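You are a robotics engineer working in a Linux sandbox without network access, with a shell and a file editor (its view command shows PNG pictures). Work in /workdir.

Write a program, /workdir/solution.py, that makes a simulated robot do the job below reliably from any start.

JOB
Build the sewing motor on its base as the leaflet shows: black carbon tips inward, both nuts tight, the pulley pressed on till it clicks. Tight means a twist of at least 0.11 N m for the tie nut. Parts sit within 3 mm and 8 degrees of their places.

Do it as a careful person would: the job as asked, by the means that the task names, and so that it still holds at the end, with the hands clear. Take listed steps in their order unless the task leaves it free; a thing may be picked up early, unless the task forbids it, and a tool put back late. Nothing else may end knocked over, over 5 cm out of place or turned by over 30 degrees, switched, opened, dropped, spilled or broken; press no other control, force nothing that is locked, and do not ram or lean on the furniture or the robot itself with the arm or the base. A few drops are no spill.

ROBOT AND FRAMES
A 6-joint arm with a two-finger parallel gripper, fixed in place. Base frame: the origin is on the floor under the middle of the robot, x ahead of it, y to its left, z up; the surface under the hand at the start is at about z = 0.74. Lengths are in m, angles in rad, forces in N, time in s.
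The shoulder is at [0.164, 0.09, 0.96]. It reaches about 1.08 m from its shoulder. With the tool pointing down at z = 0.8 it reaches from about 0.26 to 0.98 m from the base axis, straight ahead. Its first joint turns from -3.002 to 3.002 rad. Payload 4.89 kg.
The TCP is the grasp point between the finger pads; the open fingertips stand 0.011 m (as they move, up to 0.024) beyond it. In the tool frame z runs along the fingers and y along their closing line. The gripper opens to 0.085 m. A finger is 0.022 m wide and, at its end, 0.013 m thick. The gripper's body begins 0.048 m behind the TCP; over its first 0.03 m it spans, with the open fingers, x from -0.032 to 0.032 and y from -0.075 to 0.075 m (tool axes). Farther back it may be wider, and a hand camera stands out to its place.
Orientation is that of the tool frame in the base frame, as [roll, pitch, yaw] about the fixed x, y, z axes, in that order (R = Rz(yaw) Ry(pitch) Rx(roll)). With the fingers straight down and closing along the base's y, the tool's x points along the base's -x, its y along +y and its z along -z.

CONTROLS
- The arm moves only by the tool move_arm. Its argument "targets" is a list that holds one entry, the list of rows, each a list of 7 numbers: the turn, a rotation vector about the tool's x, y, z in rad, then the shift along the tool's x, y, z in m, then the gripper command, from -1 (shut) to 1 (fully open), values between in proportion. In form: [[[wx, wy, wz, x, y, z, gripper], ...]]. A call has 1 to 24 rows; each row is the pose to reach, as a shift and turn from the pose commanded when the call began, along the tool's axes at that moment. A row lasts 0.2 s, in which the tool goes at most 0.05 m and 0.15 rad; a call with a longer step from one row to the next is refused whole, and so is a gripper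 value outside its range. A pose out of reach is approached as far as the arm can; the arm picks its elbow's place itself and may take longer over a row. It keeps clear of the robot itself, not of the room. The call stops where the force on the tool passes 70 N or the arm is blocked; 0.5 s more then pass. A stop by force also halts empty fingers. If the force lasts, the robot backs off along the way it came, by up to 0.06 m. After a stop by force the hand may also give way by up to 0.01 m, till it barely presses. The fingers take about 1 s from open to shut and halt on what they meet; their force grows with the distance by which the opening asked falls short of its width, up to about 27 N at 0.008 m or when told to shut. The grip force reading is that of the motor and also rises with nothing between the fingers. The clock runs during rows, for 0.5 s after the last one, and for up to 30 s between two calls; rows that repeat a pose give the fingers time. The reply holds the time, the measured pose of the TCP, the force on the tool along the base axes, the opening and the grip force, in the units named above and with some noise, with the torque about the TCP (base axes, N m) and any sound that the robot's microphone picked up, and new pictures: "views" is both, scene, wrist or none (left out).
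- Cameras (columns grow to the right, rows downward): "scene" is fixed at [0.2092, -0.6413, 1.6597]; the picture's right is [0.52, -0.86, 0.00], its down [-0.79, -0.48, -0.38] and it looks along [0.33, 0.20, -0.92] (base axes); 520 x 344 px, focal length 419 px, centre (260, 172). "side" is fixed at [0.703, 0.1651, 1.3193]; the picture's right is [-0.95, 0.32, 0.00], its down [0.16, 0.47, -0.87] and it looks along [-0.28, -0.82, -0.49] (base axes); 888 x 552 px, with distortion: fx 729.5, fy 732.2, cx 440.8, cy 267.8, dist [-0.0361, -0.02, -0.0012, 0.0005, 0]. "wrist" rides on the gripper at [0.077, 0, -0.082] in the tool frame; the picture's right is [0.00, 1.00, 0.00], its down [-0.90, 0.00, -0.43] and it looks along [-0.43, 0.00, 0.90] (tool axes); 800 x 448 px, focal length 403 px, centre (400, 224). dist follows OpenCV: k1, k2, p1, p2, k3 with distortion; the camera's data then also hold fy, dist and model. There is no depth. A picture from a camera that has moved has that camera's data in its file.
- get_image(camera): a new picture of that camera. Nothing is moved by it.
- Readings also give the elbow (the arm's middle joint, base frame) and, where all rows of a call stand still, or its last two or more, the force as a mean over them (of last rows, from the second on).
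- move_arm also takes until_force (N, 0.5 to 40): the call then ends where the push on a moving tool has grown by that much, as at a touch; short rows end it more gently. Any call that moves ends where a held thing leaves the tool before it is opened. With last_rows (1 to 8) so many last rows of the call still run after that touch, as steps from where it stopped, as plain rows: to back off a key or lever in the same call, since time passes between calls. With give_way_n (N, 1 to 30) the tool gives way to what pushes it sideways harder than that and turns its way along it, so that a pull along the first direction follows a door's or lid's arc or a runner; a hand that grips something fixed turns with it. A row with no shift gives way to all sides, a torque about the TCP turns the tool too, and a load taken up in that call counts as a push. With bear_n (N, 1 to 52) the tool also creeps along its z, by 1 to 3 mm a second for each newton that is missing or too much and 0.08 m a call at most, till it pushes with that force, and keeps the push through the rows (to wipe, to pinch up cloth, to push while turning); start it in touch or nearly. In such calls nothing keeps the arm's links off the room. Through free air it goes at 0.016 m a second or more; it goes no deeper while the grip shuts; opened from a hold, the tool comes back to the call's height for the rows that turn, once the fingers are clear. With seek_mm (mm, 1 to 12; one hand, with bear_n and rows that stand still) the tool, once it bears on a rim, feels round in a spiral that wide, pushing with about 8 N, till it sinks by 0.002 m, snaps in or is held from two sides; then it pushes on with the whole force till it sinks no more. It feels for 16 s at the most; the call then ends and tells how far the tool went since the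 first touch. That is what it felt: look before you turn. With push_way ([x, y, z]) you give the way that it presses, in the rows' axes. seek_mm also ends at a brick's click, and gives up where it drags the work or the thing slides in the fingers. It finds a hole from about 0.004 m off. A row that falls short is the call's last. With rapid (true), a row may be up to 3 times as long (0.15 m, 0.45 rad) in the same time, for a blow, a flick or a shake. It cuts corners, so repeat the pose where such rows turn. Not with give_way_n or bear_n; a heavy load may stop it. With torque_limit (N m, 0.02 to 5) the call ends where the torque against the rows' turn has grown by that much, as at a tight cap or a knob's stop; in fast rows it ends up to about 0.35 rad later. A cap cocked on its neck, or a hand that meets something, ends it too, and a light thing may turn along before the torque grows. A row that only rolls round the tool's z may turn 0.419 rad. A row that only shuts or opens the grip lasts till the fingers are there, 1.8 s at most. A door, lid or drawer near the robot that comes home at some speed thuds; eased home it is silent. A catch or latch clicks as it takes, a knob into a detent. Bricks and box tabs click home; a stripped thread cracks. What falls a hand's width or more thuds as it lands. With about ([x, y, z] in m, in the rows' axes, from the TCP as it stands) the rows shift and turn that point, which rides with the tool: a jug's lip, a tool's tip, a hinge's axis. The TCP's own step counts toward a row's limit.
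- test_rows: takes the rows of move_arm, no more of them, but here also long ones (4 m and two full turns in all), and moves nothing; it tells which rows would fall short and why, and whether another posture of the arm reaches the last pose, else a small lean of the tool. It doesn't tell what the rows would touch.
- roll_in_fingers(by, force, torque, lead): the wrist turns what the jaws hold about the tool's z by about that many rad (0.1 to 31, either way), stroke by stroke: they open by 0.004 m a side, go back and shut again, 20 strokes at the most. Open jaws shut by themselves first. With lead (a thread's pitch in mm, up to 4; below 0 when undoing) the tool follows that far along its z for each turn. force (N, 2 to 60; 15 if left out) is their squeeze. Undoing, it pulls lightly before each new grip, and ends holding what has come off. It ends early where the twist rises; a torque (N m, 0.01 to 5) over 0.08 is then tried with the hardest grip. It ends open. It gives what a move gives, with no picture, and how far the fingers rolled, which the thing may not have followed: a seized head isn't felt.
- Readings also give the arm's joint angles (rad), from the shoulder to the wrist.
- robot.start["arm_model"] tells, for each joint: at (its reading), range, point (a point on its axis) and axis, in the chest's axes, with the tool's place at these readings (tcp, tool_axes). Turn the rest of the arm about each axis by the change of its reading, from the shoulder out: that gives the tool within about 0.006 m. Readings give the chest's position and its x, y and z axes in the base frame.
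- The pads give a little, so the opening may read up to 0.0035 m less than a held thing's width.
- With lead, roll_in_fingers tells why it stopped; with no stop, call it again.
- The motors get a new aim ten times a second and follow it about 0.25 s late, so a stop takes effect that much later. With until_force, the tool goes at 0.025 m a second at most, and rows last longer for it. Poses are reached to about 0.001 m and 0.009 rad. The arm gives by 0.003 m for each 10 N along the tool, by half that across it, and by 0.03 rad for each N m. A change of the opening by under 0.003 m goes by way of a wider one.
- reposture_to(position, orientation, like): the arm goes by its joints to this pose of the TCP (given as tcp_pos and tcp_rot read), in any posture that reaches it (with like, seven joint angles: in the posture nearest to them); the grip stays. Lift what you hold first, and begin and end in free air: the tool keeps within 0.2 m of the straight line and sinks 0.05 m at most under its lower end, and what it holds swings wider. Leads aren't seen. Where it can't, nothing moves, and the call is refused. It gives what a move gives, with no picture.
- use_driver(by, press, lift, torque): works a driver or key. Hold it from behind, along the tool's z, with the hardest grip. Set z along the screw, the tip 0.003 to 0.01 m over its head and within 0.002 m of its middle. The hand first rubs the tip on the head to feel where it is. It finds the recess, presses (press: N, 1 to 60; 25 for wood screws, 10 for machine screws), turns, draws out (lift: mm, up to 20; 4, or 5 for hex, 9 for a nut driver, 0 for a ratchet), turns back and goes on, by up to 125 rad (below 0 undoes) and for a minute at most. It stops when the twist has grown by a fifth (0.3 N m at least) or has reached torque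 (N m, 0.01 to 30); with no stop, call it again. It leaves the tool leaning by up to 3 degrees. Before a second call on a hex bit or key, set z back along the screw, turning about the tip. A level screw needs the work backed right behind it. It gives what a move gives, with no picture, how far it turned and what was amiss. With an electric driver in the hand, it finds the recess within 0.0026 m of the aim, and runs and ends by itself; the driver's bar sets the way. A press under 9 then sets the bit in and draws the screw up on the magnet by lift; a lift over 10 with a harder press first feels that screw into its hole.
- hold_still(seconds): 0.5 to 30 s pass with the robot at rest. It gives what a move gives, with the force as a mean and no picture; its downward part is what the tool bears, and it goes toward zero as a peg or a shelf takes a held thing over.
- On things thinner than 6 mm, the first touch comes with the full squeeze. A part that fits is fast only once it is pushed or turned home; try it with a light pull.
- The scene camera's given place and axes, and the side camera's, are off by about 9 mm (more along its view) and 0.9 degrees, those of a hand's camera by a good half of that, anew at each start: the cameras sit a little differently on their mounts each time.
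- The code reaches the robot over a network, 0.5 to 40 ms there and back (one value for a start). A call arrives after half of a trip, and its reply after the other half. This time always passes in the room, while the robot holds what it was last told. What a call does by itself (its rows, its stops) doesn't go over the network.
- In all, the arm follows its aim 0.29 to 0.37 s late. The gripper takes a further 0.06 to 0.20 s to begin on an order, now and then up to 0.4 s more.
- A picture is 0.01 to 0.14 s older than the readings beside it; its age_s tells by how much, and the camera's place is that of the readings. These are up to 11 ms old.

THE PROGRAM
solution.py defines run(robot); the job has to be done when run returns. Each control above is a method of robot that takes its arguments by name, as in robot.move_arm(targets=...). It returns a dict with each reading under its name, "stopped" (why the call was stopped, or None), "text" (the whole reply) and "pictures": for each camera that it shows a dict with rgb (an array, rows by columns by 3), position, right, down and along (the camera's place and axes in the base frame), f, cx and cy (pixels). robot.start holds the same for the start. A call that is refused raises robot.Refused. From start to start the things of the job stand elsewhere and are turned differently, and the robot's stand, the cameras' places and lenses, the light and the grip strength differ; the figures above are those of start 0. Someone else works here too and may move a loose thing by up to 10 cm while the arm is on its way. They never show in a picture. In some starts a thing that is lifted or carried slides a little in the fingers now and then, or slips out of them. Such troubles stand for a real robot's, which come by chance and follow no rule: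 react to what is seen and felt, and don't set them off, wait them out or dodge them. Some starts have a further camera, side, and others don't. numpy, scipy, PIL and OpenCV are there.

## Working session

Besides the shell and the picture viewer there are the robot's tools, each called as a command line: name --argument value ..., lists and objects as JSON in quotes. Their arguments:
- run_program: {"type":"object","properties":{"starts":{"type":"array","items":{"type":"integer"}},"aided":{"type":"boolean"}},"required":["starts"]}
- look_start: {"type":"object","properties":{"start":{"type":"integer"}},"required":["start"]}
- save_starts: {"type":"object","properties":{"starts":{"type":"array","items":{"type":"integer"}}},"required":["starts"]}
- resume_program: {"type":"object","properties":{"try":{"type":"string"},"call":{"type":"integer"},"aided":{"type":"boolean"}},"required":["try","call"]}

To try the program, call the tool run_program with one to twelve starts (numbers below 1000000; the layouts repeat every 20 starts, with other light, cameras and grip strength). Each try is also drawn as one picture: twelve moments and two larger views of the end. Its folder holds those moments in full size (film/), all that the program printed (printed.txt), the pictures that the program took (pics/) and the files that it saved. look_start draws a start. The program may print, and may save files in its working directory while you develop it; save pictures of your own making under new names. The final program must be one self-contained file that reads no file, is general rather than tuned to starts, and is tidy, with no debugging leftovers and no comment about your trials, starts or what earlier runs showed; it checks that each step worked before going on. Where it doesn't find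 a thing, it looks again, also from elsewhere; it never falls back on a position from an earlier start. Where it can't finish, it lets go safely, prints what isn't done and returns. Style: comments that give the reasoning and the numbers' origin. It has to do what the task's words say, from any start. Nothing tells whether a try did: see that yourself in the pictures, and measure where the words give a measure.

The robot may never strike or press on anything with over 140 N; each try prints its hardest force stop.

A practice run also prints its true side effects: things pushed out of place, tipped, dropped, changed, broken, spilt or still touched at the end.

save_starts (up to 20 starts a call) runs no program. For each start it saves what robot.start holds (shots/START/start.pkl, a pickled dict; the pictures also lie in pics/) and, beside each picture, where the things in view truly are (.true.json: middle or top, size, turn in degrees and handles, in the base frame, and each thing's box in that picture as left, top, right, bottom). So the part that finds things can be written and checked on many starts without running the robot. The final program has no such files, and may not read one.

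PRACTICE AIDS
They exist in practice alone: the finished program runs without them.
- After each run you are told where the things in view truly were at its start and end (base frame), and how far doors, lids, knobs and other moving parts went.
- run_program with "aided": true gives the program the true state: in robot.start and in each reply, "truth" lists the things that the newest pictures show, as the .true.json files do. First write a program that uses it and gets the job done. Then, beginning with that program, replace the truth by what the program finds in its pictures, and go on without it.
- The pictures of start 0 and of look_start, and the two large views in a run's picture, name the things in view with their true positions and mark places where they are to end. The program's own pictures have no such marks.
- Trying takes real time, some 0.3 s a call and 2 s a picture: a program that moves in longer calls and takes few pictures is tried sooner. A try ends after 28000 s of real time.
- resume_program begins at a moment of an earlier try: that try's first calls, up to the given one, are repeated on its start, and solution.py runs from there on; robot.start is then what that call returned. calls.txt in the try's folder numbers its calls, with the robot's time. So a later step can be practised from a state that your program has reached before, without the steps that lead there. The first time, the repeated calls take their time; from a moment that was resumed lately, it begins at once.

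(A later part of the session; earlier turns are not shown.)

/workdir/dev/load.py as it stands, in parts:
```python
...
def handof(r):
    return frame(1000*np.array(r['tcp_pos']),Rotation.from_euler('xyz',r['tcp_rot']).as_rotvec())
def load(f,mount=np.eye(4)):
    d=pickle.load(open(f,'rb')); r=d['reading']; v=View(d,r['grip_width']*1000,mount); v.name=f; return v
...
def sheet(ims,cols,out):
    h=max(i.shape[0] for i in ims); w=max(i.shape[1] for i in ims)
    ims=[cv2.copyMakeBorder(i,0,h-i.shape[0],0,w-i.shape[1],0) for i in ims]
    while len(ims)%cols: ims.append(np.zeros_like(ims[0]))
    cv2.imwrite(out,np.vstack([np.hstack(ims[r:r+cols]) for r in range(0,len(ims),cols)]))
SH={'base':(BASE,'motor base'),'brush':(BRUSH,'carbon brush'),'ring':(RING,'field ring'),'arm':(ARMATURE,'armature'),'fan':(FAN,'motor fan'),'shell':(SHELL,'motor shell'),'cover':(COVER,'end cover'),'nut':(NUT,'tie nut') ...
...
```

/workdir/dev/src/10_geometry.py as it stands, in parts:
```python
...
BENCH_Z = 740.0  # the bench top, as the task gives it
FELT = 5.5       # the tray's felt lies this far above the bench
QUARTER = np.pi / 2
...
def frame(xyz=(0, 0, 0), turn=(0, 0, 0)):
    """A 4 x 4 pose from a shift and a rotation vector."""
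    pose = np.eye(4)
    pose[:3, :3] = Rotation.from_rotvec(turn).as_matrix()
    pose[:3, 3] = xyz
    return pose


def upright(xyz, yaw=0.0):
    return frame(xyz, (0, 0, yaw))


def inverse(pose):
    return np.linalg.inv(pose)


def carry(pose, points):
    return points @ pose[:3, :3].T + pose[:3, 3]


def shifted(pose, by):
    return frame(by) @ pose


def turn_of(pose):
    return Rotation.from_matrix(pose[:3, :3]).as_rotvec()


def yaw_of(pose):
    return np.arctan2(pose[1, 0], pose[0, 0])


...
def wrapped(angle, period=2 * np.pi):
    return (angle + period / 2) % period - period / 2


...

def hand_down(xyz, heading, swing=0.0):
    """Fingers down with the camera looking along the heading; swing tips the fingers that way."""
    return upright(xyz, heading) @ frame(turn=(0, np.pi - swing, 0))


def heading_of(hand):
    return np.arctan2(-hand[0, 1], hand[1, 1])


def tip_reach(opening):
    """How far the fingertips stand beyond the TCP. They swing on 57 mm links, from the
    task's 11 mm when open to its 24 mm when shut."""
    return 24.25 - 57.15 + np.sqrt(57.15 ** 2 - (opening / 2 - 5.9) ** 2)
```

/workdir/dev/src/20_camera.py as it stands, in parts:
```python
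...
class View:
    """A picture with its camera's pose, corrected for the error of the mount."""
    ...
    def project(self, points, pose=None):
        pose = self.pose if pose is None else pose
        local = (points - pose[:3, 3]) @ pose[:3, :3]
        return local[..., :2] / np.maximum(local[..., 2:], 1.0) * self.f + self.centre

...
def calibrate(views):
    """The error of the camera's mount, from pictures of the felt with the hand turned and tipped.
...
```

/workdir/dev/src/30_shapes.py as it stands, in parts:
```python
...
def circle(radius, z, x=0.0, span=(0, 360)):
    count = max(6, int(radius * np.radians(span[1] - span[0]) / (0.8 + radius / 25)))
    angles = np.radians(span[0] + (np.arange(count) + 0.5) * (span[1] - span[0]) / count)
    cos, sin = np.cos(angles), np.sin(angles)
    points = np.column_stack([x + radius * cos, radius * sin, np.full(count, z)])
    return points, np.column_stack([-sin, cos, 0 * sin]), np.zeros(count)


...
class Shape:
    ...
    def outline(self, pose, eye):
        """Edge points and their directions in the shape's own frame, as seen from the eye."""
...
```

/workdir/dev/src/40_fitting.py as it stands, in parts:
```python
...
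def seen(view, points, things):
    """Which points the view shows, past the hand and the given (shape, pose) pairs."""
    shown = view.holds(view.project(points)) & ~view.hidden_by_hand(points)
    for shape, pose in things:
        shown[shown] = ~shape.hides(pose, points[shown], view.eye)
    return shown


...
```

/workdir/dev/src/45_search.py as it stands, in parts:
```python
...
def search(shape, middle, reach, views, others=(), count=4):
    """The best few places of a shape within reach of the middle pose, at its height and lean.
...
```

View /workdir/v/a.png

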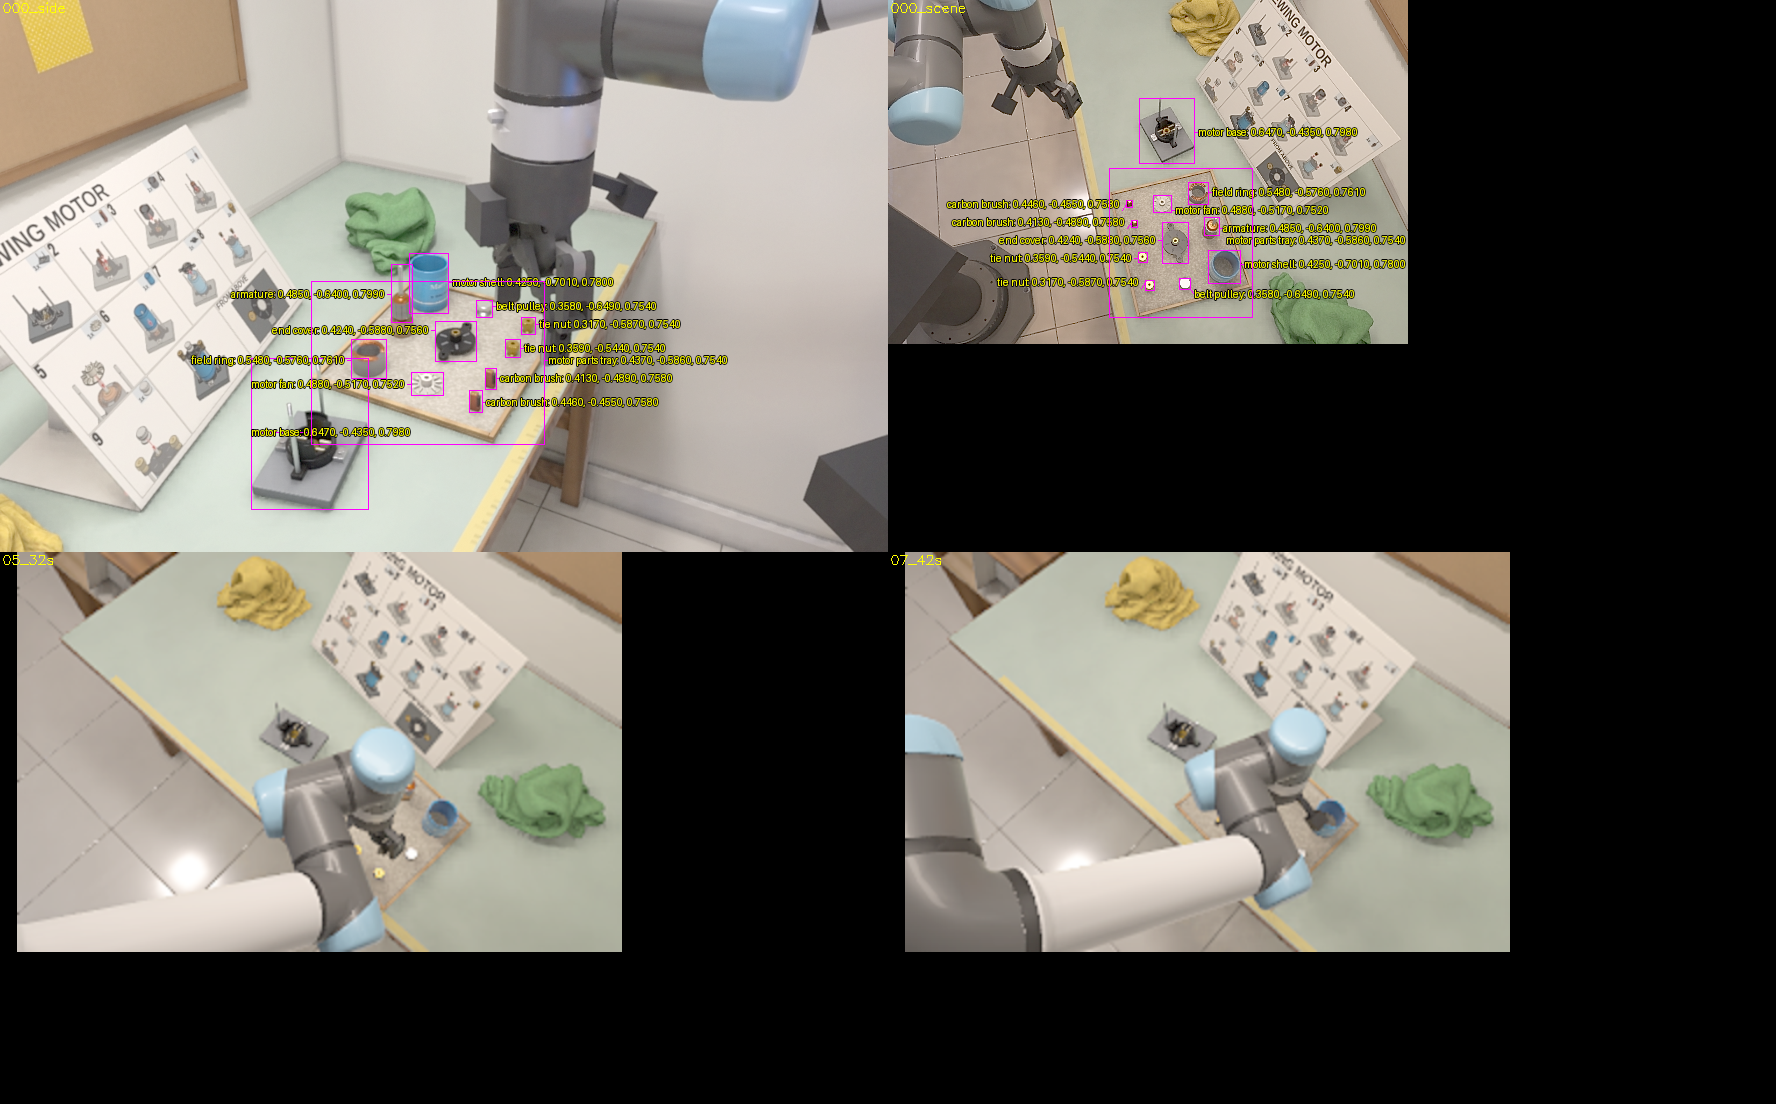

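```bash
cd /workdir && cat > /tmp/h.py <<'E'
exec(open('dev/load.py').read())
ims=[]
for s in range(20):
    st=pickle.load(open(f'shots/{s}/start.pkl','rb'))
    if 'side' not in st['pictures']: continue
    v=View(st['pictures']['side'],85,np.eye(4)); H=handof(st)
    im=cv2.resize((255*(v.rgb[:,:,::-1]/255.)**0.6).astype(np.uint8),None,fx=3,fy=3,interpolation=cv2.INTER_CUBIC)
    for x in range(-100,121,20):
        for z in range(-160,21,20):
            q=(v.project(carry(H,np.array([x,0,z],float)))+0.5)*3
            cv2.circle(im,tuple(q.astype(int)),4 if x==0 or z==0 else 2,(0,0,255) if z%100 else (0,255,0),-1)
    c=(v.project(carry(H,np.array([10,0,-70.])))*3).astype(int)
    if c[1]<300: continue
    ims.append(im[max(0,c[1]-330):c[1]+330,max(0,c[0]-400):c[0]+400]); print(s,carry(inverse(H),v.eye))
    if len(ims)==4: break
sheet(ims,2,'v/a.png')
E
python3 /tmp/h.py
```

```text
0 [-228.32  439.18 -322.34]
1 [-255.8   499.67 -377.2 ]
2 [-346.37  412.14 -526.37]
5 [-322.41  767.02 -359.81]
```

View /workdir/v/a.png

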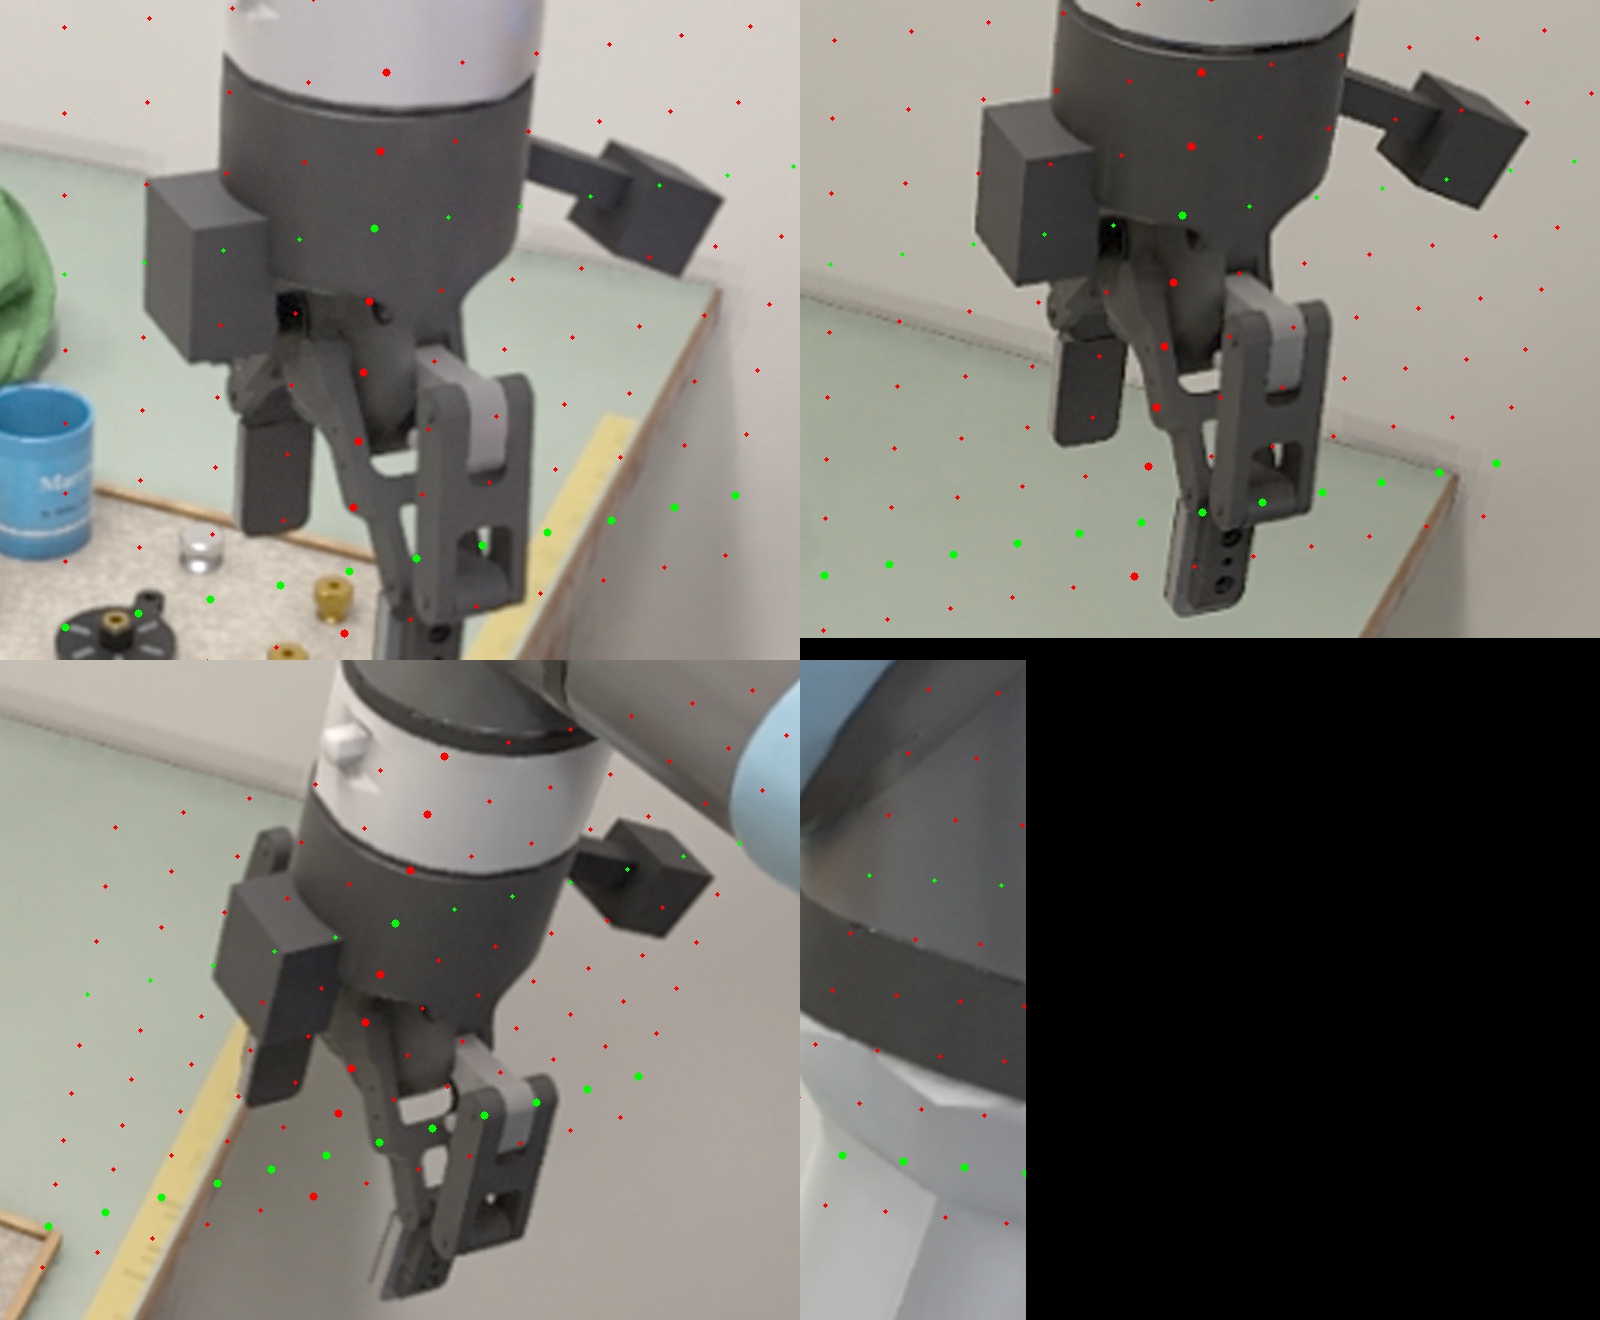

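```bash
cd /workdir && cat > dev/src/50_arm.py <<'E'
# ---------------------------------------------------------------- the arm

OPEN = 85.0
SHUT = 0.0


class Arm:
    """The robot in mm, in the frame in which its hand camera sees the world."""

    def __init__(self, robot):
        self.robot = robot
        self.mount = np.eye(4)
        self.bias = np.eye(4)  # the hand's pose by its camera, against its pose by the readings
        self.read(robot.start)
        self.aim, self.grip = self.pose, OPEN

    def read(self, reply):
        self.reply = reply
        self.reading = frame(1000 * np.array(reply["tcp_pos"]), Rotation.from_euler("xyz", reply["tcp_rot"]).as_rotvec())
        self.opening = 1000 * reply["grip_width"]
        self.force = np.array(reply["wrist_force"], float)
        # The heading at which the last joint would be in the middle of its range.
        self.middle = wrapped(heading_of(self.reading) + reply["joint angles"][-1])

    @property
    def pose(self):
        pose = self.reading.copy()
        pose[:3, :3] = self.bias[:3, :3] @ pose[:3, :3]
        return shifted(pose, self.bias[:3, 3])

    def look(self):
        view = View(self.robot.get_image(camera="wrist")["pictures"]["wrist"], self.opening, self.mount)
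        self.bias = frame(view.hand[:3, 3] - self.reading[:3, 3], turn_of(view.hand @ inverse(self.reading)))
        return view

    def follow(self, poses, **options):
        """Runs through the poses, one a row. Returns whether nothing stopped it."""
        for first in range(0, len(poses), 24):
            part = poses[first:first + 24]
            steps = [inverse(self.aim) @ pose for pose in part]
            rows = [[*map(float, turn_of(step)), *map(float, step[:3, 3] / 1000), 2 * self.grip / OPEN - 1]
                    for step in steps]
            self.read(self.robot.move_arm(targets=[rows], views="none", **options))
            if self.reply["stopped"]:
                # The commanded pose stays on the path, as far along it as the tool got.
                path = [between(a, b, share) for a, b in zip([self.aim, *part], part) for share in np.linspace(0, 1, 21)]
                self.aim = min(path, key=lambda pose: distance(pose, self.pose))
                if distance(self.aim, self.pose) > 3:
                    self.aim = self.pose
                return False
            self.aim = part[-1]
        return True

    def path(self, start, end, step):
        """Poses from start to end. The heading goes round the way that the wrist can turn."""
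        headings = [self.middle + wrapped(heading_of(pose) - self.middle) for pose in (start, end)]
        tips = [upright((0, 0, 0), -heading) @ frame(turn=turn_of(pose)) for heading, pose in zip(headings, (start, end))]
        turn = abs(headings[1] - headings[0]) + np.linalg.norm(turn_of(inverse(tips[0]) @ tips[1]))
        count = int(max(np.linalg.norm(end[:3, 3] - start[:3, 3]) / step, turn / 0.14)) + 1
        return [upright(start[:3, 3] + share * (end[:3, 3] - start[:3, 3]),
                        headings[0] + share * (headings[1] - headings[0])) @ between(*tips, share)
                for share in np.arange(1, count + 1) / count]

    def go(self, *targets, step=45.0, rest=1, **options):
        poses = [self.aim]
        for target in targets:
            poses += self.path(poses[-1], target, step)
        return self.follow(poses[1:] + rest * poses[-1:], **options)

    def rise(self, by, step=20.0):
        return self.go(shifted(self.aim, (0, 0, by)), step=step)

    def feel_down(self, by, force=3.0, step=2.0):
        """Lowers the hand till it touches. Returns whether it did."""
        return not self.go(shifted(self.aim, (0, 0, -by)), step=step, rest=0, until_force=force)

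    def set_grip(self, opening):
        self.grip = float(np.clip(opening, SHUT, OPEN))
        self.follow([self.aim] * 2)

    def centre(self, point, over):
        """Brings a point that rides with the hand to within 0.2 mm of a place, seen from above.

        The arm ignores steps under 1 mm, but lands well after one of 1.7 mm: so it backs off
        by that much and comes in again."""
        for attempt in range(6):
            miss = np.append((over - carry(self.pose, point))[:2], 0)
            if np.linalg.norm(miss) < 0.2:
                break
            if attempt == 0:
                miss = np.append((over - carry(self.aim, point))[:2], 0)
            goal = shifted(self.aim, miss)
            away = goal @ frame((1.7, 1.7, 0))
            self.go(away, rest=2) if np.linalg.norm(miss) > 3 else None
            self.follow([away] * 3 + [goal] * 2)


E
python3 - <<'E'
s=open('/workdir/dev/src/10_geometry.py').read()
s=s.replace('''def hand_down(''','''def distance(a, b):
    """How far apart two poses are; a turn counts as its arc at 50 mm."""
    return np.linalg.norm(a[:3, 3] - b[:3, 3]) + 50 * np.linalg.norm(turn_of(inverse(a) @ b))


def between(a, b, share):
    step = inverse(a) @ b
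    return a @ frame(share * step[:3, 3], share * turn_of(step))


def hand_down(''')
open('/workdir/dev/src/10_geometry.py','w').write(s)
E
cat > dev/x1.py <<'E'
# experiment: straightforward assembly with logging
GRIPS = {BRUSH: (12.3, 15, -0.25), RING: (44, 10, 0), ARMATURE: (6, 85, 0), FAN: (13.8, 6.5, 0), SHELL: (56, 45, 0),
         COVER: (18, 11, 0), NUT: (18.4, 8.5, 0), PULLEY: (22, 8.5, 0)}

def aimed(target, dist, heading, swing):
    hand = hand_down((0,0,0), heading, swing); cam = hand @ CAMERA_IN_HAND
    return shifted(hand, np.asarray(target) - cam[:3,2]*dist - cam[:3,3])

def clearance(hand, opening, things):
    tip=tip_reach(opening); half=opening/2
    boxes=[(-11,11,half+15,tip),(-20,20,half+33,tip-33),(-32,32,40,-48),(-42,42,42,-76),(-62,102,18,-76)]
    P=carry(inverse(hand),np.vstack([carry(p,s.outline(p,hand[:3,3])[0]) for s,p in things]))
    return min(np.max([x0-P[:,0],P[:,0]-x1,abs(P[:,1])-y,P[:,2]-z],axis=0).min() for x0,x1,y,z in boxes)

class Job:
    def __init__(s, robot):
        s.arm=Arm(robot); s.robot=robot; s.built=[]
    def survey(s):
        a=s.arm; sc=s.robot.start['pictures']['scene']
        W=1000*(np.array(sc['position'])+np.array(sc['along'])*(0.74-sc['position'][2])/sc['along'][2]); h=np.arctan2(W[1],W[0])
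        a.go(shifted(a.aim,(0,0,1100-a.aim[2,3])),aimed(W,500,h,-0.2),rest=2); V=[a.look()]
        m,c=search(COVER,upright((*W[:2],BENCH_Z+FELT)),330,V)[0]; mb,b=search(BASE,upright((*W[:2],BENCH_Z)),330,V)[0]
        print('first',m,mb)
        c=c[:3,3]; M=(2*c+b[:3,3])/3
        for t,d,dh,sw in [(M,360,0,-.2),(c,280,1.3,-.3),(c,300,1.3,.3),(c,270,0,.2),(c,300,-1.3,.3),(c,280,-1.3,-.3)]:
            a.go(aimed(t,d,h+dh,sw),rest=2); V.append(a.look())
        a.mount,s.bench,miss=calibrate(V[1:]); print('mount',a.mount[:3,3],turn_of(a.mount)*1000,s.bench,miss)
        for v in V: v.pose=v.given@a.mount
        s.parts=[]
        for S,n in [(COVER,1),(SHELL,1),(RING,1),(ARMATURE,1),(FAN,1),(PULLEY,1),(NUT,2),(BRUSH,2)]:
            F=search(S,upright((*c[:2],s.bench+FELT)),200,[V[1],V[3],V[4]],s.parts,count=n+1)
            print(S.name,[round(m,2) for m,p in F]); s.parts+=[(S,fit(S,p,V[1:],others=s.parts,reaches=(2,1.2))[0]) for m,p in F[:n]]
        b[2,3]=s.bench; b,sup=fit(BASE,b,V[:2])
        if abs(wrapped(yaw_of(b)+QUARTER-h))>QUARTER: b=b@upright((0,0,0),np.pi)
        s.base=b; s.see_base()
    def see_base(s,things=()):
        a=s.arm; V=[]
        for dh in (-QUARTER,0,QUARTER):
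            s.travel(hand_down((*s.base[:2,3],s.bench+160),yaw_of(s.base)+QUARTER+dh),rest=2); V.append(a.look())
        s.base,sup=fit(BASE,s.base,V,others=s.mounted()); print('base',s.base[:3,3],yaw_of(s.base),sup); return V
    def mounted(s): return [(S,s.base@p) for S,p in s.built]
    def travel(s,target,hang=25,**kw):
        a=s.arm; z=s.bench+135+hang
        up=lambda p: shifted(p,(0,0,max(0,z-p[2,3])))
        a.go(up(a.aim),up(target),target,**kw)
    def pick(s,S,seat):
        a=s.arm; i=[k for k,(T,_) in enumerate(s.parts) if T is S][0]; p=s.parts.pop(i)[1]
        w,tip,y=GRIPS[S]; op=min(85,w+16); others=s.parts+[(BASE,s.base)]
        if S.period is None: p=upright(p[:3,3],yaw_of(s.base)); 
        opts=[]
        for side in (0,np.pi):
            g=hand_down((0,y,tip+tip_reach(w)),side)
            ok=max(abs(wrapped(heading_of(q@g)-a.middle)) for q in (p,s.base@seat))
            opts.append((min(25,clearance(p@g,op,others))-ok,g))
        print(S.name,'opts',[round(o[0],1) for o in opts]); g=max(opts,key=lambda o:o[0])[1]
        a.grip=op; s.travel(shifted(p@g,(0,0,S.height-tip+12)),rest=2); v=a.look()
        q,sup=fit(S,p,[v],others=others); print(' refit',(inverse(p)@q)[:3,3],round(yaw_of(inverse(p)@q),3),round(sup,2))
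        p=q if S.period else upright(q[:3,3],yaw_of(p))
        a.go(shifted(p@g,(0,0,S.height-tip+4))); a.centre(np.zeros(3),(p@g)[:3,3])
        t=a.feel_down(a.pose[2,3]-(p@g)[2,3],4,4); 
        a.set_grip(0); print(' touch',t,'width',a.opening,a.reply['finger_force'],'f',a.force)
        v=a.look(); q,sup=fit(S,p,[v],(3,3,0.3,0.05,0.05,0.15),others); print(' gripped',(inverse(p)@q)[:3,3],turn_of(inverse(p)@q)*1000,round(sup,2)); note(v,[(S,q)],'grip')
        s.held=inverse(a.pose)@q; s.g=g; print(' in hand',(g@s.held)[:3,3],turn_of(g@s.held)*1000)
        a.rise(22,5); a.follow([a.aim]); v=a.look(); s.refit(S,v,'lifted')
    def refit(s,S,v,label):
        a=s.arm; q0=a.pose@s.held
        q,sup=fit(S,q0,[v],(3,3,0.3,0.05,0.05,0.15)); q2,sup2=fit(S,q0,[v],LOOSE)
        s.held=inverse(a.pose)@q; h2=s.g@inverse(a.pose)@q2
        print(' ',label,(s.g@s.held)[:3,3],turn_of(s.g@s.held)*1000,round(sup,2),'loose',h2[:3,3],turn_of(h2)*1000,round(sup2,2),'w',a.opening)
        return q
    def place(s,S,seat,entry,shift=(0,0,0)):
        a=s.arm; hang=(s.held[2,3]); held=s.held
        if S.period is None: held=held@upright((0,0,0),-yaw_of(s.g@held)); s.held=held
        top=shifted(s.base@seat,(0,0,entry-seat[2,3]+6))
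        s.travel(top@inverse(held),hang,rest=2); v=a.look(); q=s.refit(S,v,'hover')
        b,sup=fit(BASE,s.base,[v],others=s.mounted()+[(S,q)]); print('  base now',(inverse(s.base)@b)[:3,3],round(1000*yaw_of(inverse(s.base)@b),1),round(sup,2)); note(v,[(S,q),(BASE,b)]+s.mounted(),'hover',q)
        over=carry(s.base@seat,np.array(shift,float))
        a.centre(s.held[:3,3],over); print('  centred',(inverse(s.base@seat)@a.pose@s.held)[:3,3])
        if np.any(shift):
            t=a.feel_down(12); a.centre(s.held[:3,3],(s.base@seat)[:3,3])
        t=a.feel_down((a.pose@s.held)[2,3]-(s.base@seat)[2,3]+8)
        r=inverse(s.base)@a.pose@s.held; print('  touch',t,'at',r[:3,3],'f',a.force)
        a.feel_down(4,6,1); r2=inverse(s.base)@a.pose@s.held; print('  pressed',r2[:3,3],'f',a.force,sound(a.reply))
        v=a.look(); q=s.refit(S,v,'seated'); note(v,[(S,q)],'seated')
        return r
    def release(s,S,seat,extra=8):
        a=s.arm; a.rise(1.5); a.set_grip(GRIPS[S][0]+extra); print('  open',a.opening,a.force); a.rise(40,10); a.set_grip(85) if S is not BRUSH else None; v=a.look()
        q,sup=fit(S,s.base@seat,[v],LOOSE,s.mounted()+[(BASE,s.base)]); r=inverse(s.base)@q; print('  left',r[:3,3],turn_of(inverse(seat)@r)*1000,round(sup,2)); note(v,[(S,q)],'left')
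        s.built.append((S,r))
    def shaft(s):
        s.arm.grip=85; V=s.see_base(); i=[k for k,(T,_) in enumerate(s.built) if T is ARMATURE][0]; o=[m for m in s.mounted() if m[0] is not ARMATURE]
        q,sup=fit(ARMATURE,s.base@s.built[i][1],V,(0.5,0.5,3,0.05,0.05,1e-5),o+[(BASE,s.base)]); r=inverse(s.base)@q; s.built[i]=(ARMATURE,r)
        for v in V: note(v,[(ARMATURE,q)],'shaft')
        tip=carry(r,np.array([0,0,107.])); print('shaft',r[:3,3],'tip',tip,round(sup,2)); return np.array([*tip[:2],0])

def sound(r):
    return [l for l in r['text'].split('\n') if 'sound' in l or 'hear' in l]

def run(robot):
    j=Job(robot); j.survey(); a=j.arm
    for S,seat,entry in [(BRUSH,upright((0,15.2,20)),33),(BRUSH,upright((0,-15.2,20),np.pi),33),(RING,upright((0,0,48)),53),(ARMATURE,upright((0,0,20)),78),
                         (FAN,upright((0,0,82)),127),(SHELL,upright((0,0,29)),127),(COVER,upright((0,0,92.5)),127)]:
        shift=j.shaft() if S in (FAN,COVER) else (0,0,0)
        j.pick(S,seat); r=j.place(S,seat,entry,shift); seat[2,3]=r[2,3]; j.release(S,seat,4 if S is BRUSH else 10)
    j.shaft()
    finish(j)
E
cat > dev/debug.py <<'E'
import pickle
np.set_printoptions(precision=2,suppress=True,linewidth=170)
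NOTES=[]; COUNT=[0]
_look=Arm.look
def _logged_look(self):
    v=_look(self); COUNT[0]+=1; v.n=COUNT[0]
    pickle.dump(dict(png=cv2.imencode('.png',v.rgb)[1],given=v.given,f=v.f,centre=v.centre,opening=v.opening,mount=self.mount,reading=self.reading,time=self.reply['time']),open(f'view{v.n:03d}.pk','wb'))
    return v
Arm.look=_logged_look
def note(v,things,label,about=None):
    NOTES.append((v.n,[(s.name,p) for s,p in things],label,about)); pickle.dump(NOTES,open('notes.pk','wb'))
def finish(j):
    pickle.dump(dict(mount=j.arm.mount,base=j.base,bench=j.bench,parts=[(s.name,p) for s,p in j.parts],built=[(s.name,p) for s,p in j.built]),open('state.pk','wb'))
E
cat >> dev/load.py <<'E'

NAMED={s.name:s for s,_ in SH.values()}
def view_of(run,n,mount=None):
    d=pickle.load(open(f'{run}/view{n:03d}.pk','rb')); G=d['given']
    v=View(dict(rgb=cv2.imdecode(d['png'],1),f=d['f'][0],fy=d['f'][1],cx=d['centre'][0]+.5,cy=d['centre'][1]+.5,position=G[:3,3]/1000,right=G[:3,0],down=G[:3,1],along=G[:3,2]),d['opening'],d['mount'] if mount is None else mount)
    v.reading=d['reading']; v.n=n; return v
E
cat > dev/notes.py <<'E'
exec(open('dev/load.py').read())
# usage: notes.py run first last [plain]
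run=sys.argv[1]; N=pickle.load(open(run+'/notes.pk','rb'))[int(sys.argv[2]):int(sys.argv[3])]; ims=[]
for n,th,label,about in N:
    v=view_of(run,n); th=[(NAMED[a],p) for a,p in th]
    P=v.project(carry(th[0][1],th[0][0].points)); c=(P.min(0)+P.max(0))/2; half=max(np.ptp(P,axis=0).max()/2+25,60); size=390; sc=size/2/half
    A=np.array([[-sc,0,size/2+sc*c[0]],[0,-sc,size/2+sc*c[1]]])
    im=cv2.warpAffine(v.rgb[:,:,::-1],A,(size,size),flags=cv2.INTER_CUBIC); im=(255*(im/255.)**0.65).astype(np.uint8)
    if len(sys.argv)<5:
      for k,(s,p) in enumerate(th):
        W=carry(p,s.outline(p,v.eye)[0]); ok=seen(v,W,th)
        for q in v.project(W[ok])@A[:,:2].T+A[:,2]: cv2.circle(im,(int(q[0]*16),int(q[1]*16)),12,(0,255,0) if k==0 else (255,0,255),-1,cv2.LINE_AA,4)
    cv2.putText(im,f'{n} {th[0][0].name} {label}',(2,14),0,0.5,(0,255,255),1); ims.append(im)
sheet(ims,4,'v/a.png')
E
cat dev/src/[1-5]*.py dev/debug.py dev/x1.py > solution.py; python3 -c "import solution"
```

```text
(no output)
```

run_program --starts '[3]'

```text
start 3: the program ran to its end; ended at 479 s after 272 calls; force stops 0; side effects: none; picture: runs/007_start3/film.png
truly, at the start (base frame, m): motor base middle [0.605, -0.425, 0.798], turned -127.0 degrees; carbon brush middle [0.446, -0.459, 0.758], turned -141.0 degrees; carbon brush middle [0.409, -0.489, 0.758], turned -141.0 degrees; field ring middle [0.532, -0.591, 0.761], turned 39.0 degrees; armature middle [0.462, -0.647, 0.799], turned 39.0 degrees; motor fan middle [0.48, -0.526, 0.752], turned 39.0 degrees; motor shell middle [0.396, -0.701, 0.78], turned -141.0 degrees; end cover middle [0.408, -0.588, 0.756], turned 39.0 degrees; tie nut middle [0.348, -0.537, 0.754], turned 39.0 degrees; tie nut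 middle [0.302, -0.575, 0.754], turned 39.0 degrees; belt pulley middle [0.335, -0.641, 0.754], turned 39.0 degrees; motor parts tray middle [0.421, -0.588, 0.754], turned -141.0 degrees
truly, at the end (base frame, m): motor base middle [0.605, -0.425, 0.798], turned -127.0 degrees; carbon brush middle [0.593, -0.415, 0.773], turned 54.0 degrees; carbon brush middle [0.62, -0.43, 0.777], turned -116.0 degrees; field ring middle [0.606, -0.425, 0.804], turned -135.0 degrees; armature middle [0.418, -0.606, 0.771], turned 34.0 degrees; motor fan middle [0.604, -0.426, 0.825], turned 29.0 degrees; motor shell middle [0.603, -0.426, 0.812], turned -142.0 degrees; end cover middle [0.408, -0.588, 0.756], turned 39.0 degrees; tie nut middle [0.349, -0.538, 0.754], turned 39.0 degrees; tie nut middle [0.302, -0.575, 0.754], turned 39.0 degrees; belt pulley middle [0.336, -0.641, 0.754], turned 39.0 degrees; leaflet middle [0.741, -0.673, 0.873], turned -144.0 degrees; motor parts tray middle [0.421, -0.588, 0.754], turned -141.0 degrees; yellow t-shirt middle [0.994, -0.359, 0.777]
 -0.01] [42.86 14.98  1.05] 0.45 loose [ 2.19 -0.33  2.84] [-13.35  -1.13  -0.17] 0.56 w 13.2
  base now [-0.19  0.03 -0.  ] -0.3 0.72
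  centred [-6.53 -0.35 51.69]
  touch True at [ 1.11  0.15 77.79] f [-1.5  0.2  0.4]
  pressed [ 1.15  0.43 77.79] f [-0.5 -0.2 -0.3] []
  seated [-0.53 -0.29 -0.07] [-3.6  24.47  5.24] 0.47 loose [ 1.95 -0.26  2.81] [-9.17 14.9   1.4 ] 0.56 w 13.2
  open 24.0 [ 0.2  0.1 -0.6]
  left [ 2.31 -0.37 80.23] [-10.55  -7.65  -0.27] 0.76
motor shell opts [np.float64(23.6), np.float64(23.2)]
 refit [-0.04 -0.1  -0.  ] 0.003 0.74
 touch False width 56.099999999999994 38.0 f [ 1.3 -0.1  0.3]
 gripped [0.33 0.44 0.01] [ 1.77  0.08 -0.89] 0.7
 in hand [ 0.15  0.17 -0.54] [ 3.23 -3.12 -0.36]
  lifted [ 0.2   0.19 -0.57] [ 3.47 -3.58  0.24] 0.67 loose [ 0.2   0.19 -0.57] [ 3.52 -3.58 -0.11] 0.67 w 56.099999999999994
  hover [ 0.21  0.12 -0.58] [ 2.44 -3.32  0.62] 0.65 loose [ 0.22  0.12 -0.58] [ 2.54 -3.32  0.47] 0.65 w 56.099999999999994
  base now [-0.51 -0.04 -0.  ] 0.6 0.62
  centred [  0.08  -0.02 103.03]
  touch True at [-0.22  0.59 39.73] f [ 0.2 -0.1 -0.5]
  pressed [-0.18  0.37 38.73] f [1.2 0.6 4.2] []
  seated [-0.48  0.14 -0.47] [ 2.29  8.47 -0.41] 0.65 loose [-0.49  0.15 -0.46] [2.46 8.45 0.65] 0.66 w 56.099999999999994
  open 66.10000000000001 [-0.4  0.2 -0.1]
  left [-1.12  0.16 41.44] [14.89  5.29  0.14] 0.33
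base [ 605.81 -424.98  739.69] -2.2177026311198555 0.6848730489685184
shaft [ 4.64  0.65 13.45] tip [ -5.93   0.09 119.93] 0.21
end cover opts [np.float64(23.5), np.float64(23.2)]
 refit [-0.21  0.13  0.  ] 0.0 0.71
 touch True width 0.0 31.7 f [-0.5 -0.1  0. ]
 gripped [ 0.39 -0.14  0.01] [35.32 -2.76 -5.93] 0.52
 in hand [ -0.45   0.55 -17.44] [36.62 -2.71 -8.5 ]
  lifted [ -0.3    0.27 -17.46] [ 32.27 -21.09   4.7 ] 0.1 loose [  1.74   0.16 -23.13] [ 42.63 -60.76  13.01] 0.13 w 0.0
  hover [ -0.47  -0.29 -17.51] [ 35.89 -19.51   4.99] 0.18 loose [ -0.38   0.3  -17.1 ] [130.99 -32.88   4.25] 0.19 w 0.0
  base now [-0.67 -0.16 -0.  ] -1.2 0.77
  centred [-6.07  0.17 40.08]
  touch False at [ 0.15  0.74 84.38] f [-0.4  0.3  0.8]
  pressed [-0.69  0.35 80.08] f [ 0.1 -0.2  0.8] []
  seated [ -0.29  -0.78 -17.5 ] [62.23 -5.87 -5.76] 0.2 loose [  1.54  -0.91 -22.58] [100.99 -19.44  -3.83] 0.23 w 0.0
  open 27.799999999999997 [-0.1  0.5 -0.1]
  left [ 2.07 -1.03 79.43] [ 17.4  -64.54 -12.32] 0.23
base [ 605.95 -424.78  739.69] -2.2174106494860366 0.690961715282852
shaft [ 4.64  0.64 13.9 ] tip [ -5.91   0.21 120.38] 0.2
```

```bash
cd /workdir && head -75 runs/007_start3/printed.txt; python3 dev/notes.py runs/007_start3 0 16
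```

```text
first 0.777480709357333 0.7803536103652657
mount [ 3.35 -1.96 -1.96] [-1.56  1.07  5.87] 739.6933875194529 0.11826330745834923
end cover [np.float64(0.74), np.float64(0.1)]
motor shell [np.float64(0.67), np.float64(0.17)]
field ring [np.float64(0.55), np.float64(0.19)]
armature [np.float64(0.56), np.float64(0.13)]
motor fan [np.float64(0.71), np.float64(0.23)]
belt pulley [np.float64(0.67), np.float64(0.18)]
tie nut [np.float64(0.62), np.float64(0.61), np.float64(0.11)]
carbon brush [np.float64(0.65), np.float64(0.58), np.float64(0.14)]
base [ 606.05 -424.77  739.69] -2.217621727195767 0.7602524172167344
carbon brush opts [np.float64(22.6), np.float64(22.4)]
 refit [ 0.07 -0.39  0.  ] 0.004 0.73
 touch False width 12.4 39.0 f [-1.  -0.8  0.7]
 gripped [-0.09 -0.31 -0.04] [11.14 12.71  2.31] 0.57
 in hand [-0.62  0.09  0.3 ] [ 9.89 10.16  7.21]
  lifted [-0.61  0.07  0.25] [ 8.76 12.62  4.02] 0.58 loose [ 0.39  0.09 -1.45] [10.9  34.72 16.92] 0.62 w 12.4
  hover [-3.71  0.16  0.34] [ 13.94 164.05 -39.38] 0.43 loose [-3.36  0.13 -0.99] [ 15.37 215.22 -20.1 ] 0.52 w 12.4
  base now [-0.03 -0.22 -0.  ] -0.6 0.67
  centred [-0.12  0.18 19.18]
  touch True at [-0.04 15.94 33.58] f [ 0.8 -0.5 -0.7]
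  pressed [-0.03 14.94 29.98] f [-0.1  0.2  0.2] []
  seated [-1.72 -0.05  0.25] [  4.57  67.21 -13.17] 0.53 loose [-0.15  0.11 -2.33] [19.89 95.29  4.24] 0.57 w 12.4
  open 16.400000000000002 [ 0.1 -0.4  0.8]
  left [-5.74 15.14 38.54] [-22.76  93.18  41.67] 0.34
carbon brush opts [np.float64(22.1), np.float64(22.3)]
 refit [-0.03 -0.3   0.  ] -0.002 0.8
 touch False width 12.6 38.5 f [-0.3  0.8  0.6]
 gripped [ 0.02 -0.13  0.01] [ -2.45   3.34 -17.65] 0.59
 in hand [-0.07 -0.12 -0.14] [ -1.41   2.2  -19.41]
  lifted [-0.08 -0.15 -0.14] [ -3.73   3.31 -18.61] 0.64 loose [-1.15 -0.07 -2.01] [ -1.01 -23.04 -16.14] 0.64 w 12.6
  hover [-0.09 -0.29 -0.13] [-22.86   7.49 -52.88] 0.5 loose [ 0.99 -0.22  1.69] [-20.56  23.83 -59.3 ] 0.53 w 12.6
  base now [-0.13 -0.06 -0.  ] 0.0 0.65
  centred [-0.32  0.85 18.26]
  touch True at [ -0.04 -15.57  19.96] f [ 1.2 -0.6 -0.3]
  pressed [ -0.04 -15.57  19.96] f [1.4 0.  0.5] []
  seated [-1.03 -0.32 -0.16] [-8.51 47.1  10.11] 0.54 loose [-2.55 -0.36 -2.62] [-9.45 31.61 15.35] 0.58 w 12.6
  open 16.400000000000002 [ 0.7 -0.6  0.7]
  left [ -0.86 -15.22  21.64] [-30.73  -0.48  53.46] 0.62
field ring opts [np.float64(-0.5), np.float64(17.3)]
 refit [ 0.23  0.35 -0.  ] 0.049 0.51
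 touch False width 43.6 38.2 f [-0.5  0.5 -0.3]
 gripped [-0.43  0.45  0.1 ] [ 0.97 17.87  3.07] 0.5
 in hand [-0.48 -0.02  0.2 ] [ 2.28 21.44  2.14]
  lifted [-0.62 -0.02  0.2 ] [  3.46  41.17 -20.33] 0.44 loose [-0.81 -0.01 -0.57] [  1.24  34.05 -34.29] 0.48 w 43.6
  hover [-0.23 -0.01 -0.26] [  2.26  27.17 -49.6 ] 0.47 loose [-0.88 -0.07 -1.02] [ -9.28  26.52 -36.16] 0.52 w 43.6
  base now [ 0.17 -0.13 -0.  ] -0.1 0.66
  centred [-0.1  -0.12 10.76]
  touch True at [ 0.3   0.18 48.96] f [ 0.3  0.3 -1.9]
  pressed [ 0.52  0.22 48.46] f [-0.6 -0.1  0.4] []
  seated [-0.62 -0.02 -0.5 ] [-10.38  33.31 -28.68] 0.47 loose [-1.13 -0.01 -1.  ] [-10.48  37.18 -28.79] 0.49 w 43.6
  open 53.900000000000006 [0.1 0.5 0. ]
  left [-0.17  0.8  47.64] [  5.92 -25.63 -59.98] 0.62
armature opts [np.float64(23.6), np.float64(23.2)]
 refit [-0.1  -0.22 -0.  ] 0.0 0.65
 touch False width 5.6 37.4 f [ 0.7 -0.1 -0.1]
 gripped [ 0.86 -0.03  0.03] [ -2.17 -10.78  -0.61] 0.6
 in hand [-0.37 -0.25  0.1 ] [-4.11 -9.49 -0.87]
  lifted [-0.61 -0.16  0.13] [-3.15 -5.64 -1.72] 0.66 loose [-0.66 -0.16  0.37] [-3.39 -6.87 -1.  ] 0.66 w 5.6
  hover [-0.99 -1.61  0.14] [-32.47  -2.84  -1.18] 0.13 loose [-2.17 -4.08 -2.04] [-78.48  36.15  -0.65] 0.18 w 0.0
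  base now [ 0. -0.  0.] -0.0 0.0
  centred [ -0.58  -0.54 118.05]
  touch False at [ 0.44  0.1  12.15] f [ 0.  -0.6 -0.2]
  pressed [0.5  0.02 7.95] f [-0.2  0.2 -1. ] []
  seated [ 0.06 -1.64  0.14] [-35.37 -21.37   3.77] 0.22 loose [ 1.89 -0.95 -3.87] [-22.45 -23.71   0.31] 0.21 w 0.0
  open 15.9 [ 0.1 -0.4 -0.4]
  left [ 4.58  0.17 17.11] [   5.24 -100.89   -0.69] 0.24
base [ 605.9  -425.01  739.69] -2.2176930528970504 0.7430501962622097
shaft [ 4.64  0.58 15.26] tip [ -6.58  -0.44 121.67] 0.17
motor fan opts [np.float64(17.6), np.float64(23.2)]
 refit [ 0.11 -0.16  0.  ] -0.002 0.7
 touch False width 13.899999999999999 39.2 f [ 0.2 -0.3 -0.2]
 gripped [-0.12 -0.35  0.07] [11.26  9.42 -1.21] 0.61
 in hand [-0.08  0.13 -0.01] [ 6.74 11.81  1.78]
  lifted [-0.11  0.38  0.01] [17.96 11.15  0.5 ] 0.47 loose [2.01 0.38 2.53] [26.01 -5.04  1.11] 0.55 w 13.2
```

View /workdir/v/a.png

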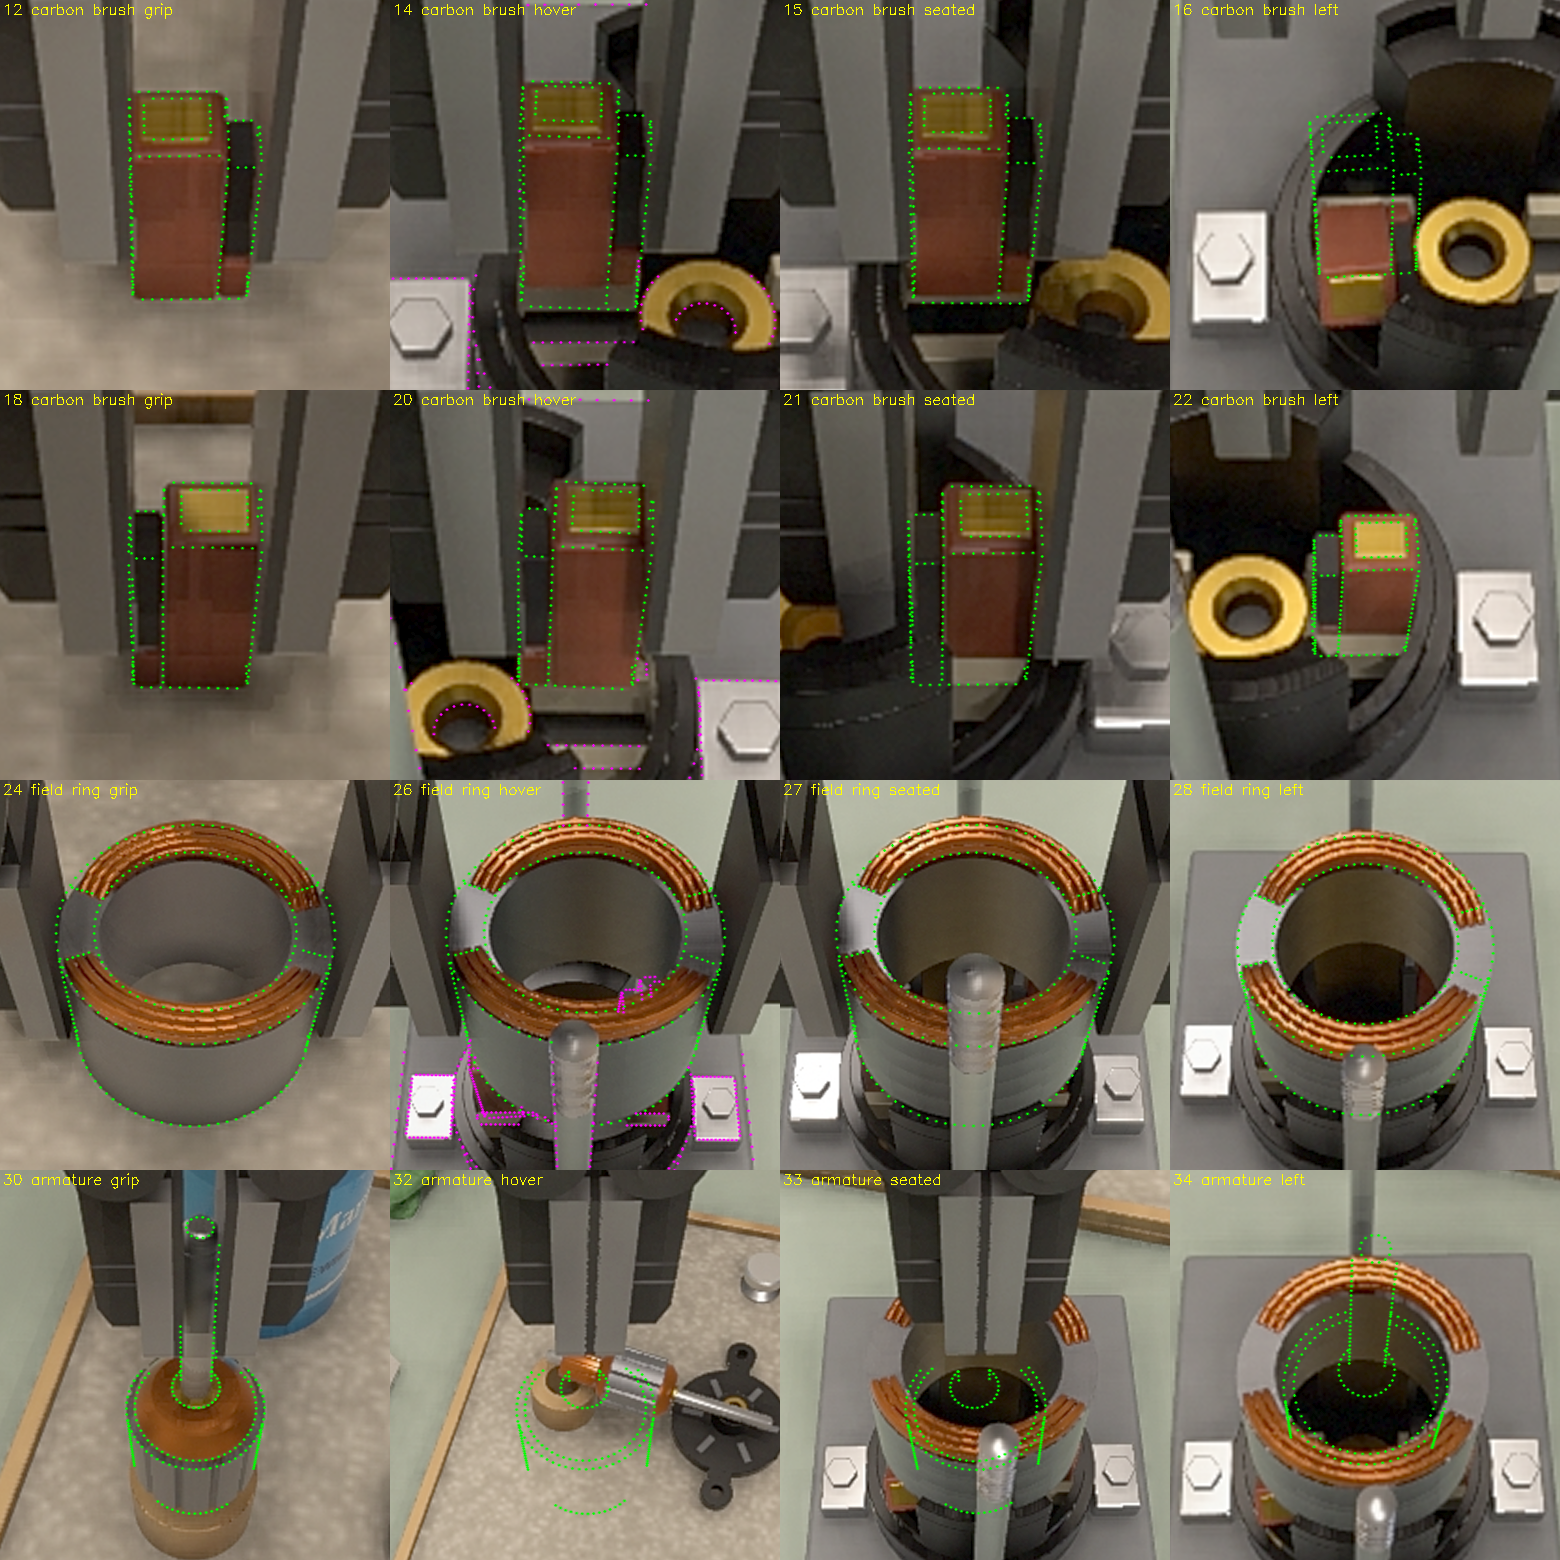

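```bash
cd /workdir && sed -n 118,150p runs/007_start3/calls.txt | cut -c1-260; python3 dev/notes.py runs/007_start3 16 40 plain
```

```text
118 218.1 s move_arm
119 219.8 s move_arm
120 221.5 s move_arm
121 223.6 s move_arm
122 225.3 s move_arm
123 225.3 s get_image
124 227.4 s move_arm
125 228.3 s move_arm
126 228.3 s get_image
127 230.4 s move_arm
128 230.5 s get_image
129 232.6 s move_arm
130 234.3 s move_arm
131 235.6 s move_arm
132 237.3 s move_arm
133 239.0 s move_arm
134 240.7 s move_arm
135 242.4 s move_arm
136 244.1 s move_arm
137 249.6 s move_arm
138 255.1 s move_arm
139 259.1 s move_arm
140 260.8 s move_arm
141 260.8 s get_image
142 262.0 s move_arm
143 263.5 s move_arm
144 265.4 s move_arm
145 267.6 s move_arm
146 267.6 s get_image
147 269.5 s move_arm
148 269.5 s get_image
149 273.5 s move_arm
150 273.5 s get_image
```

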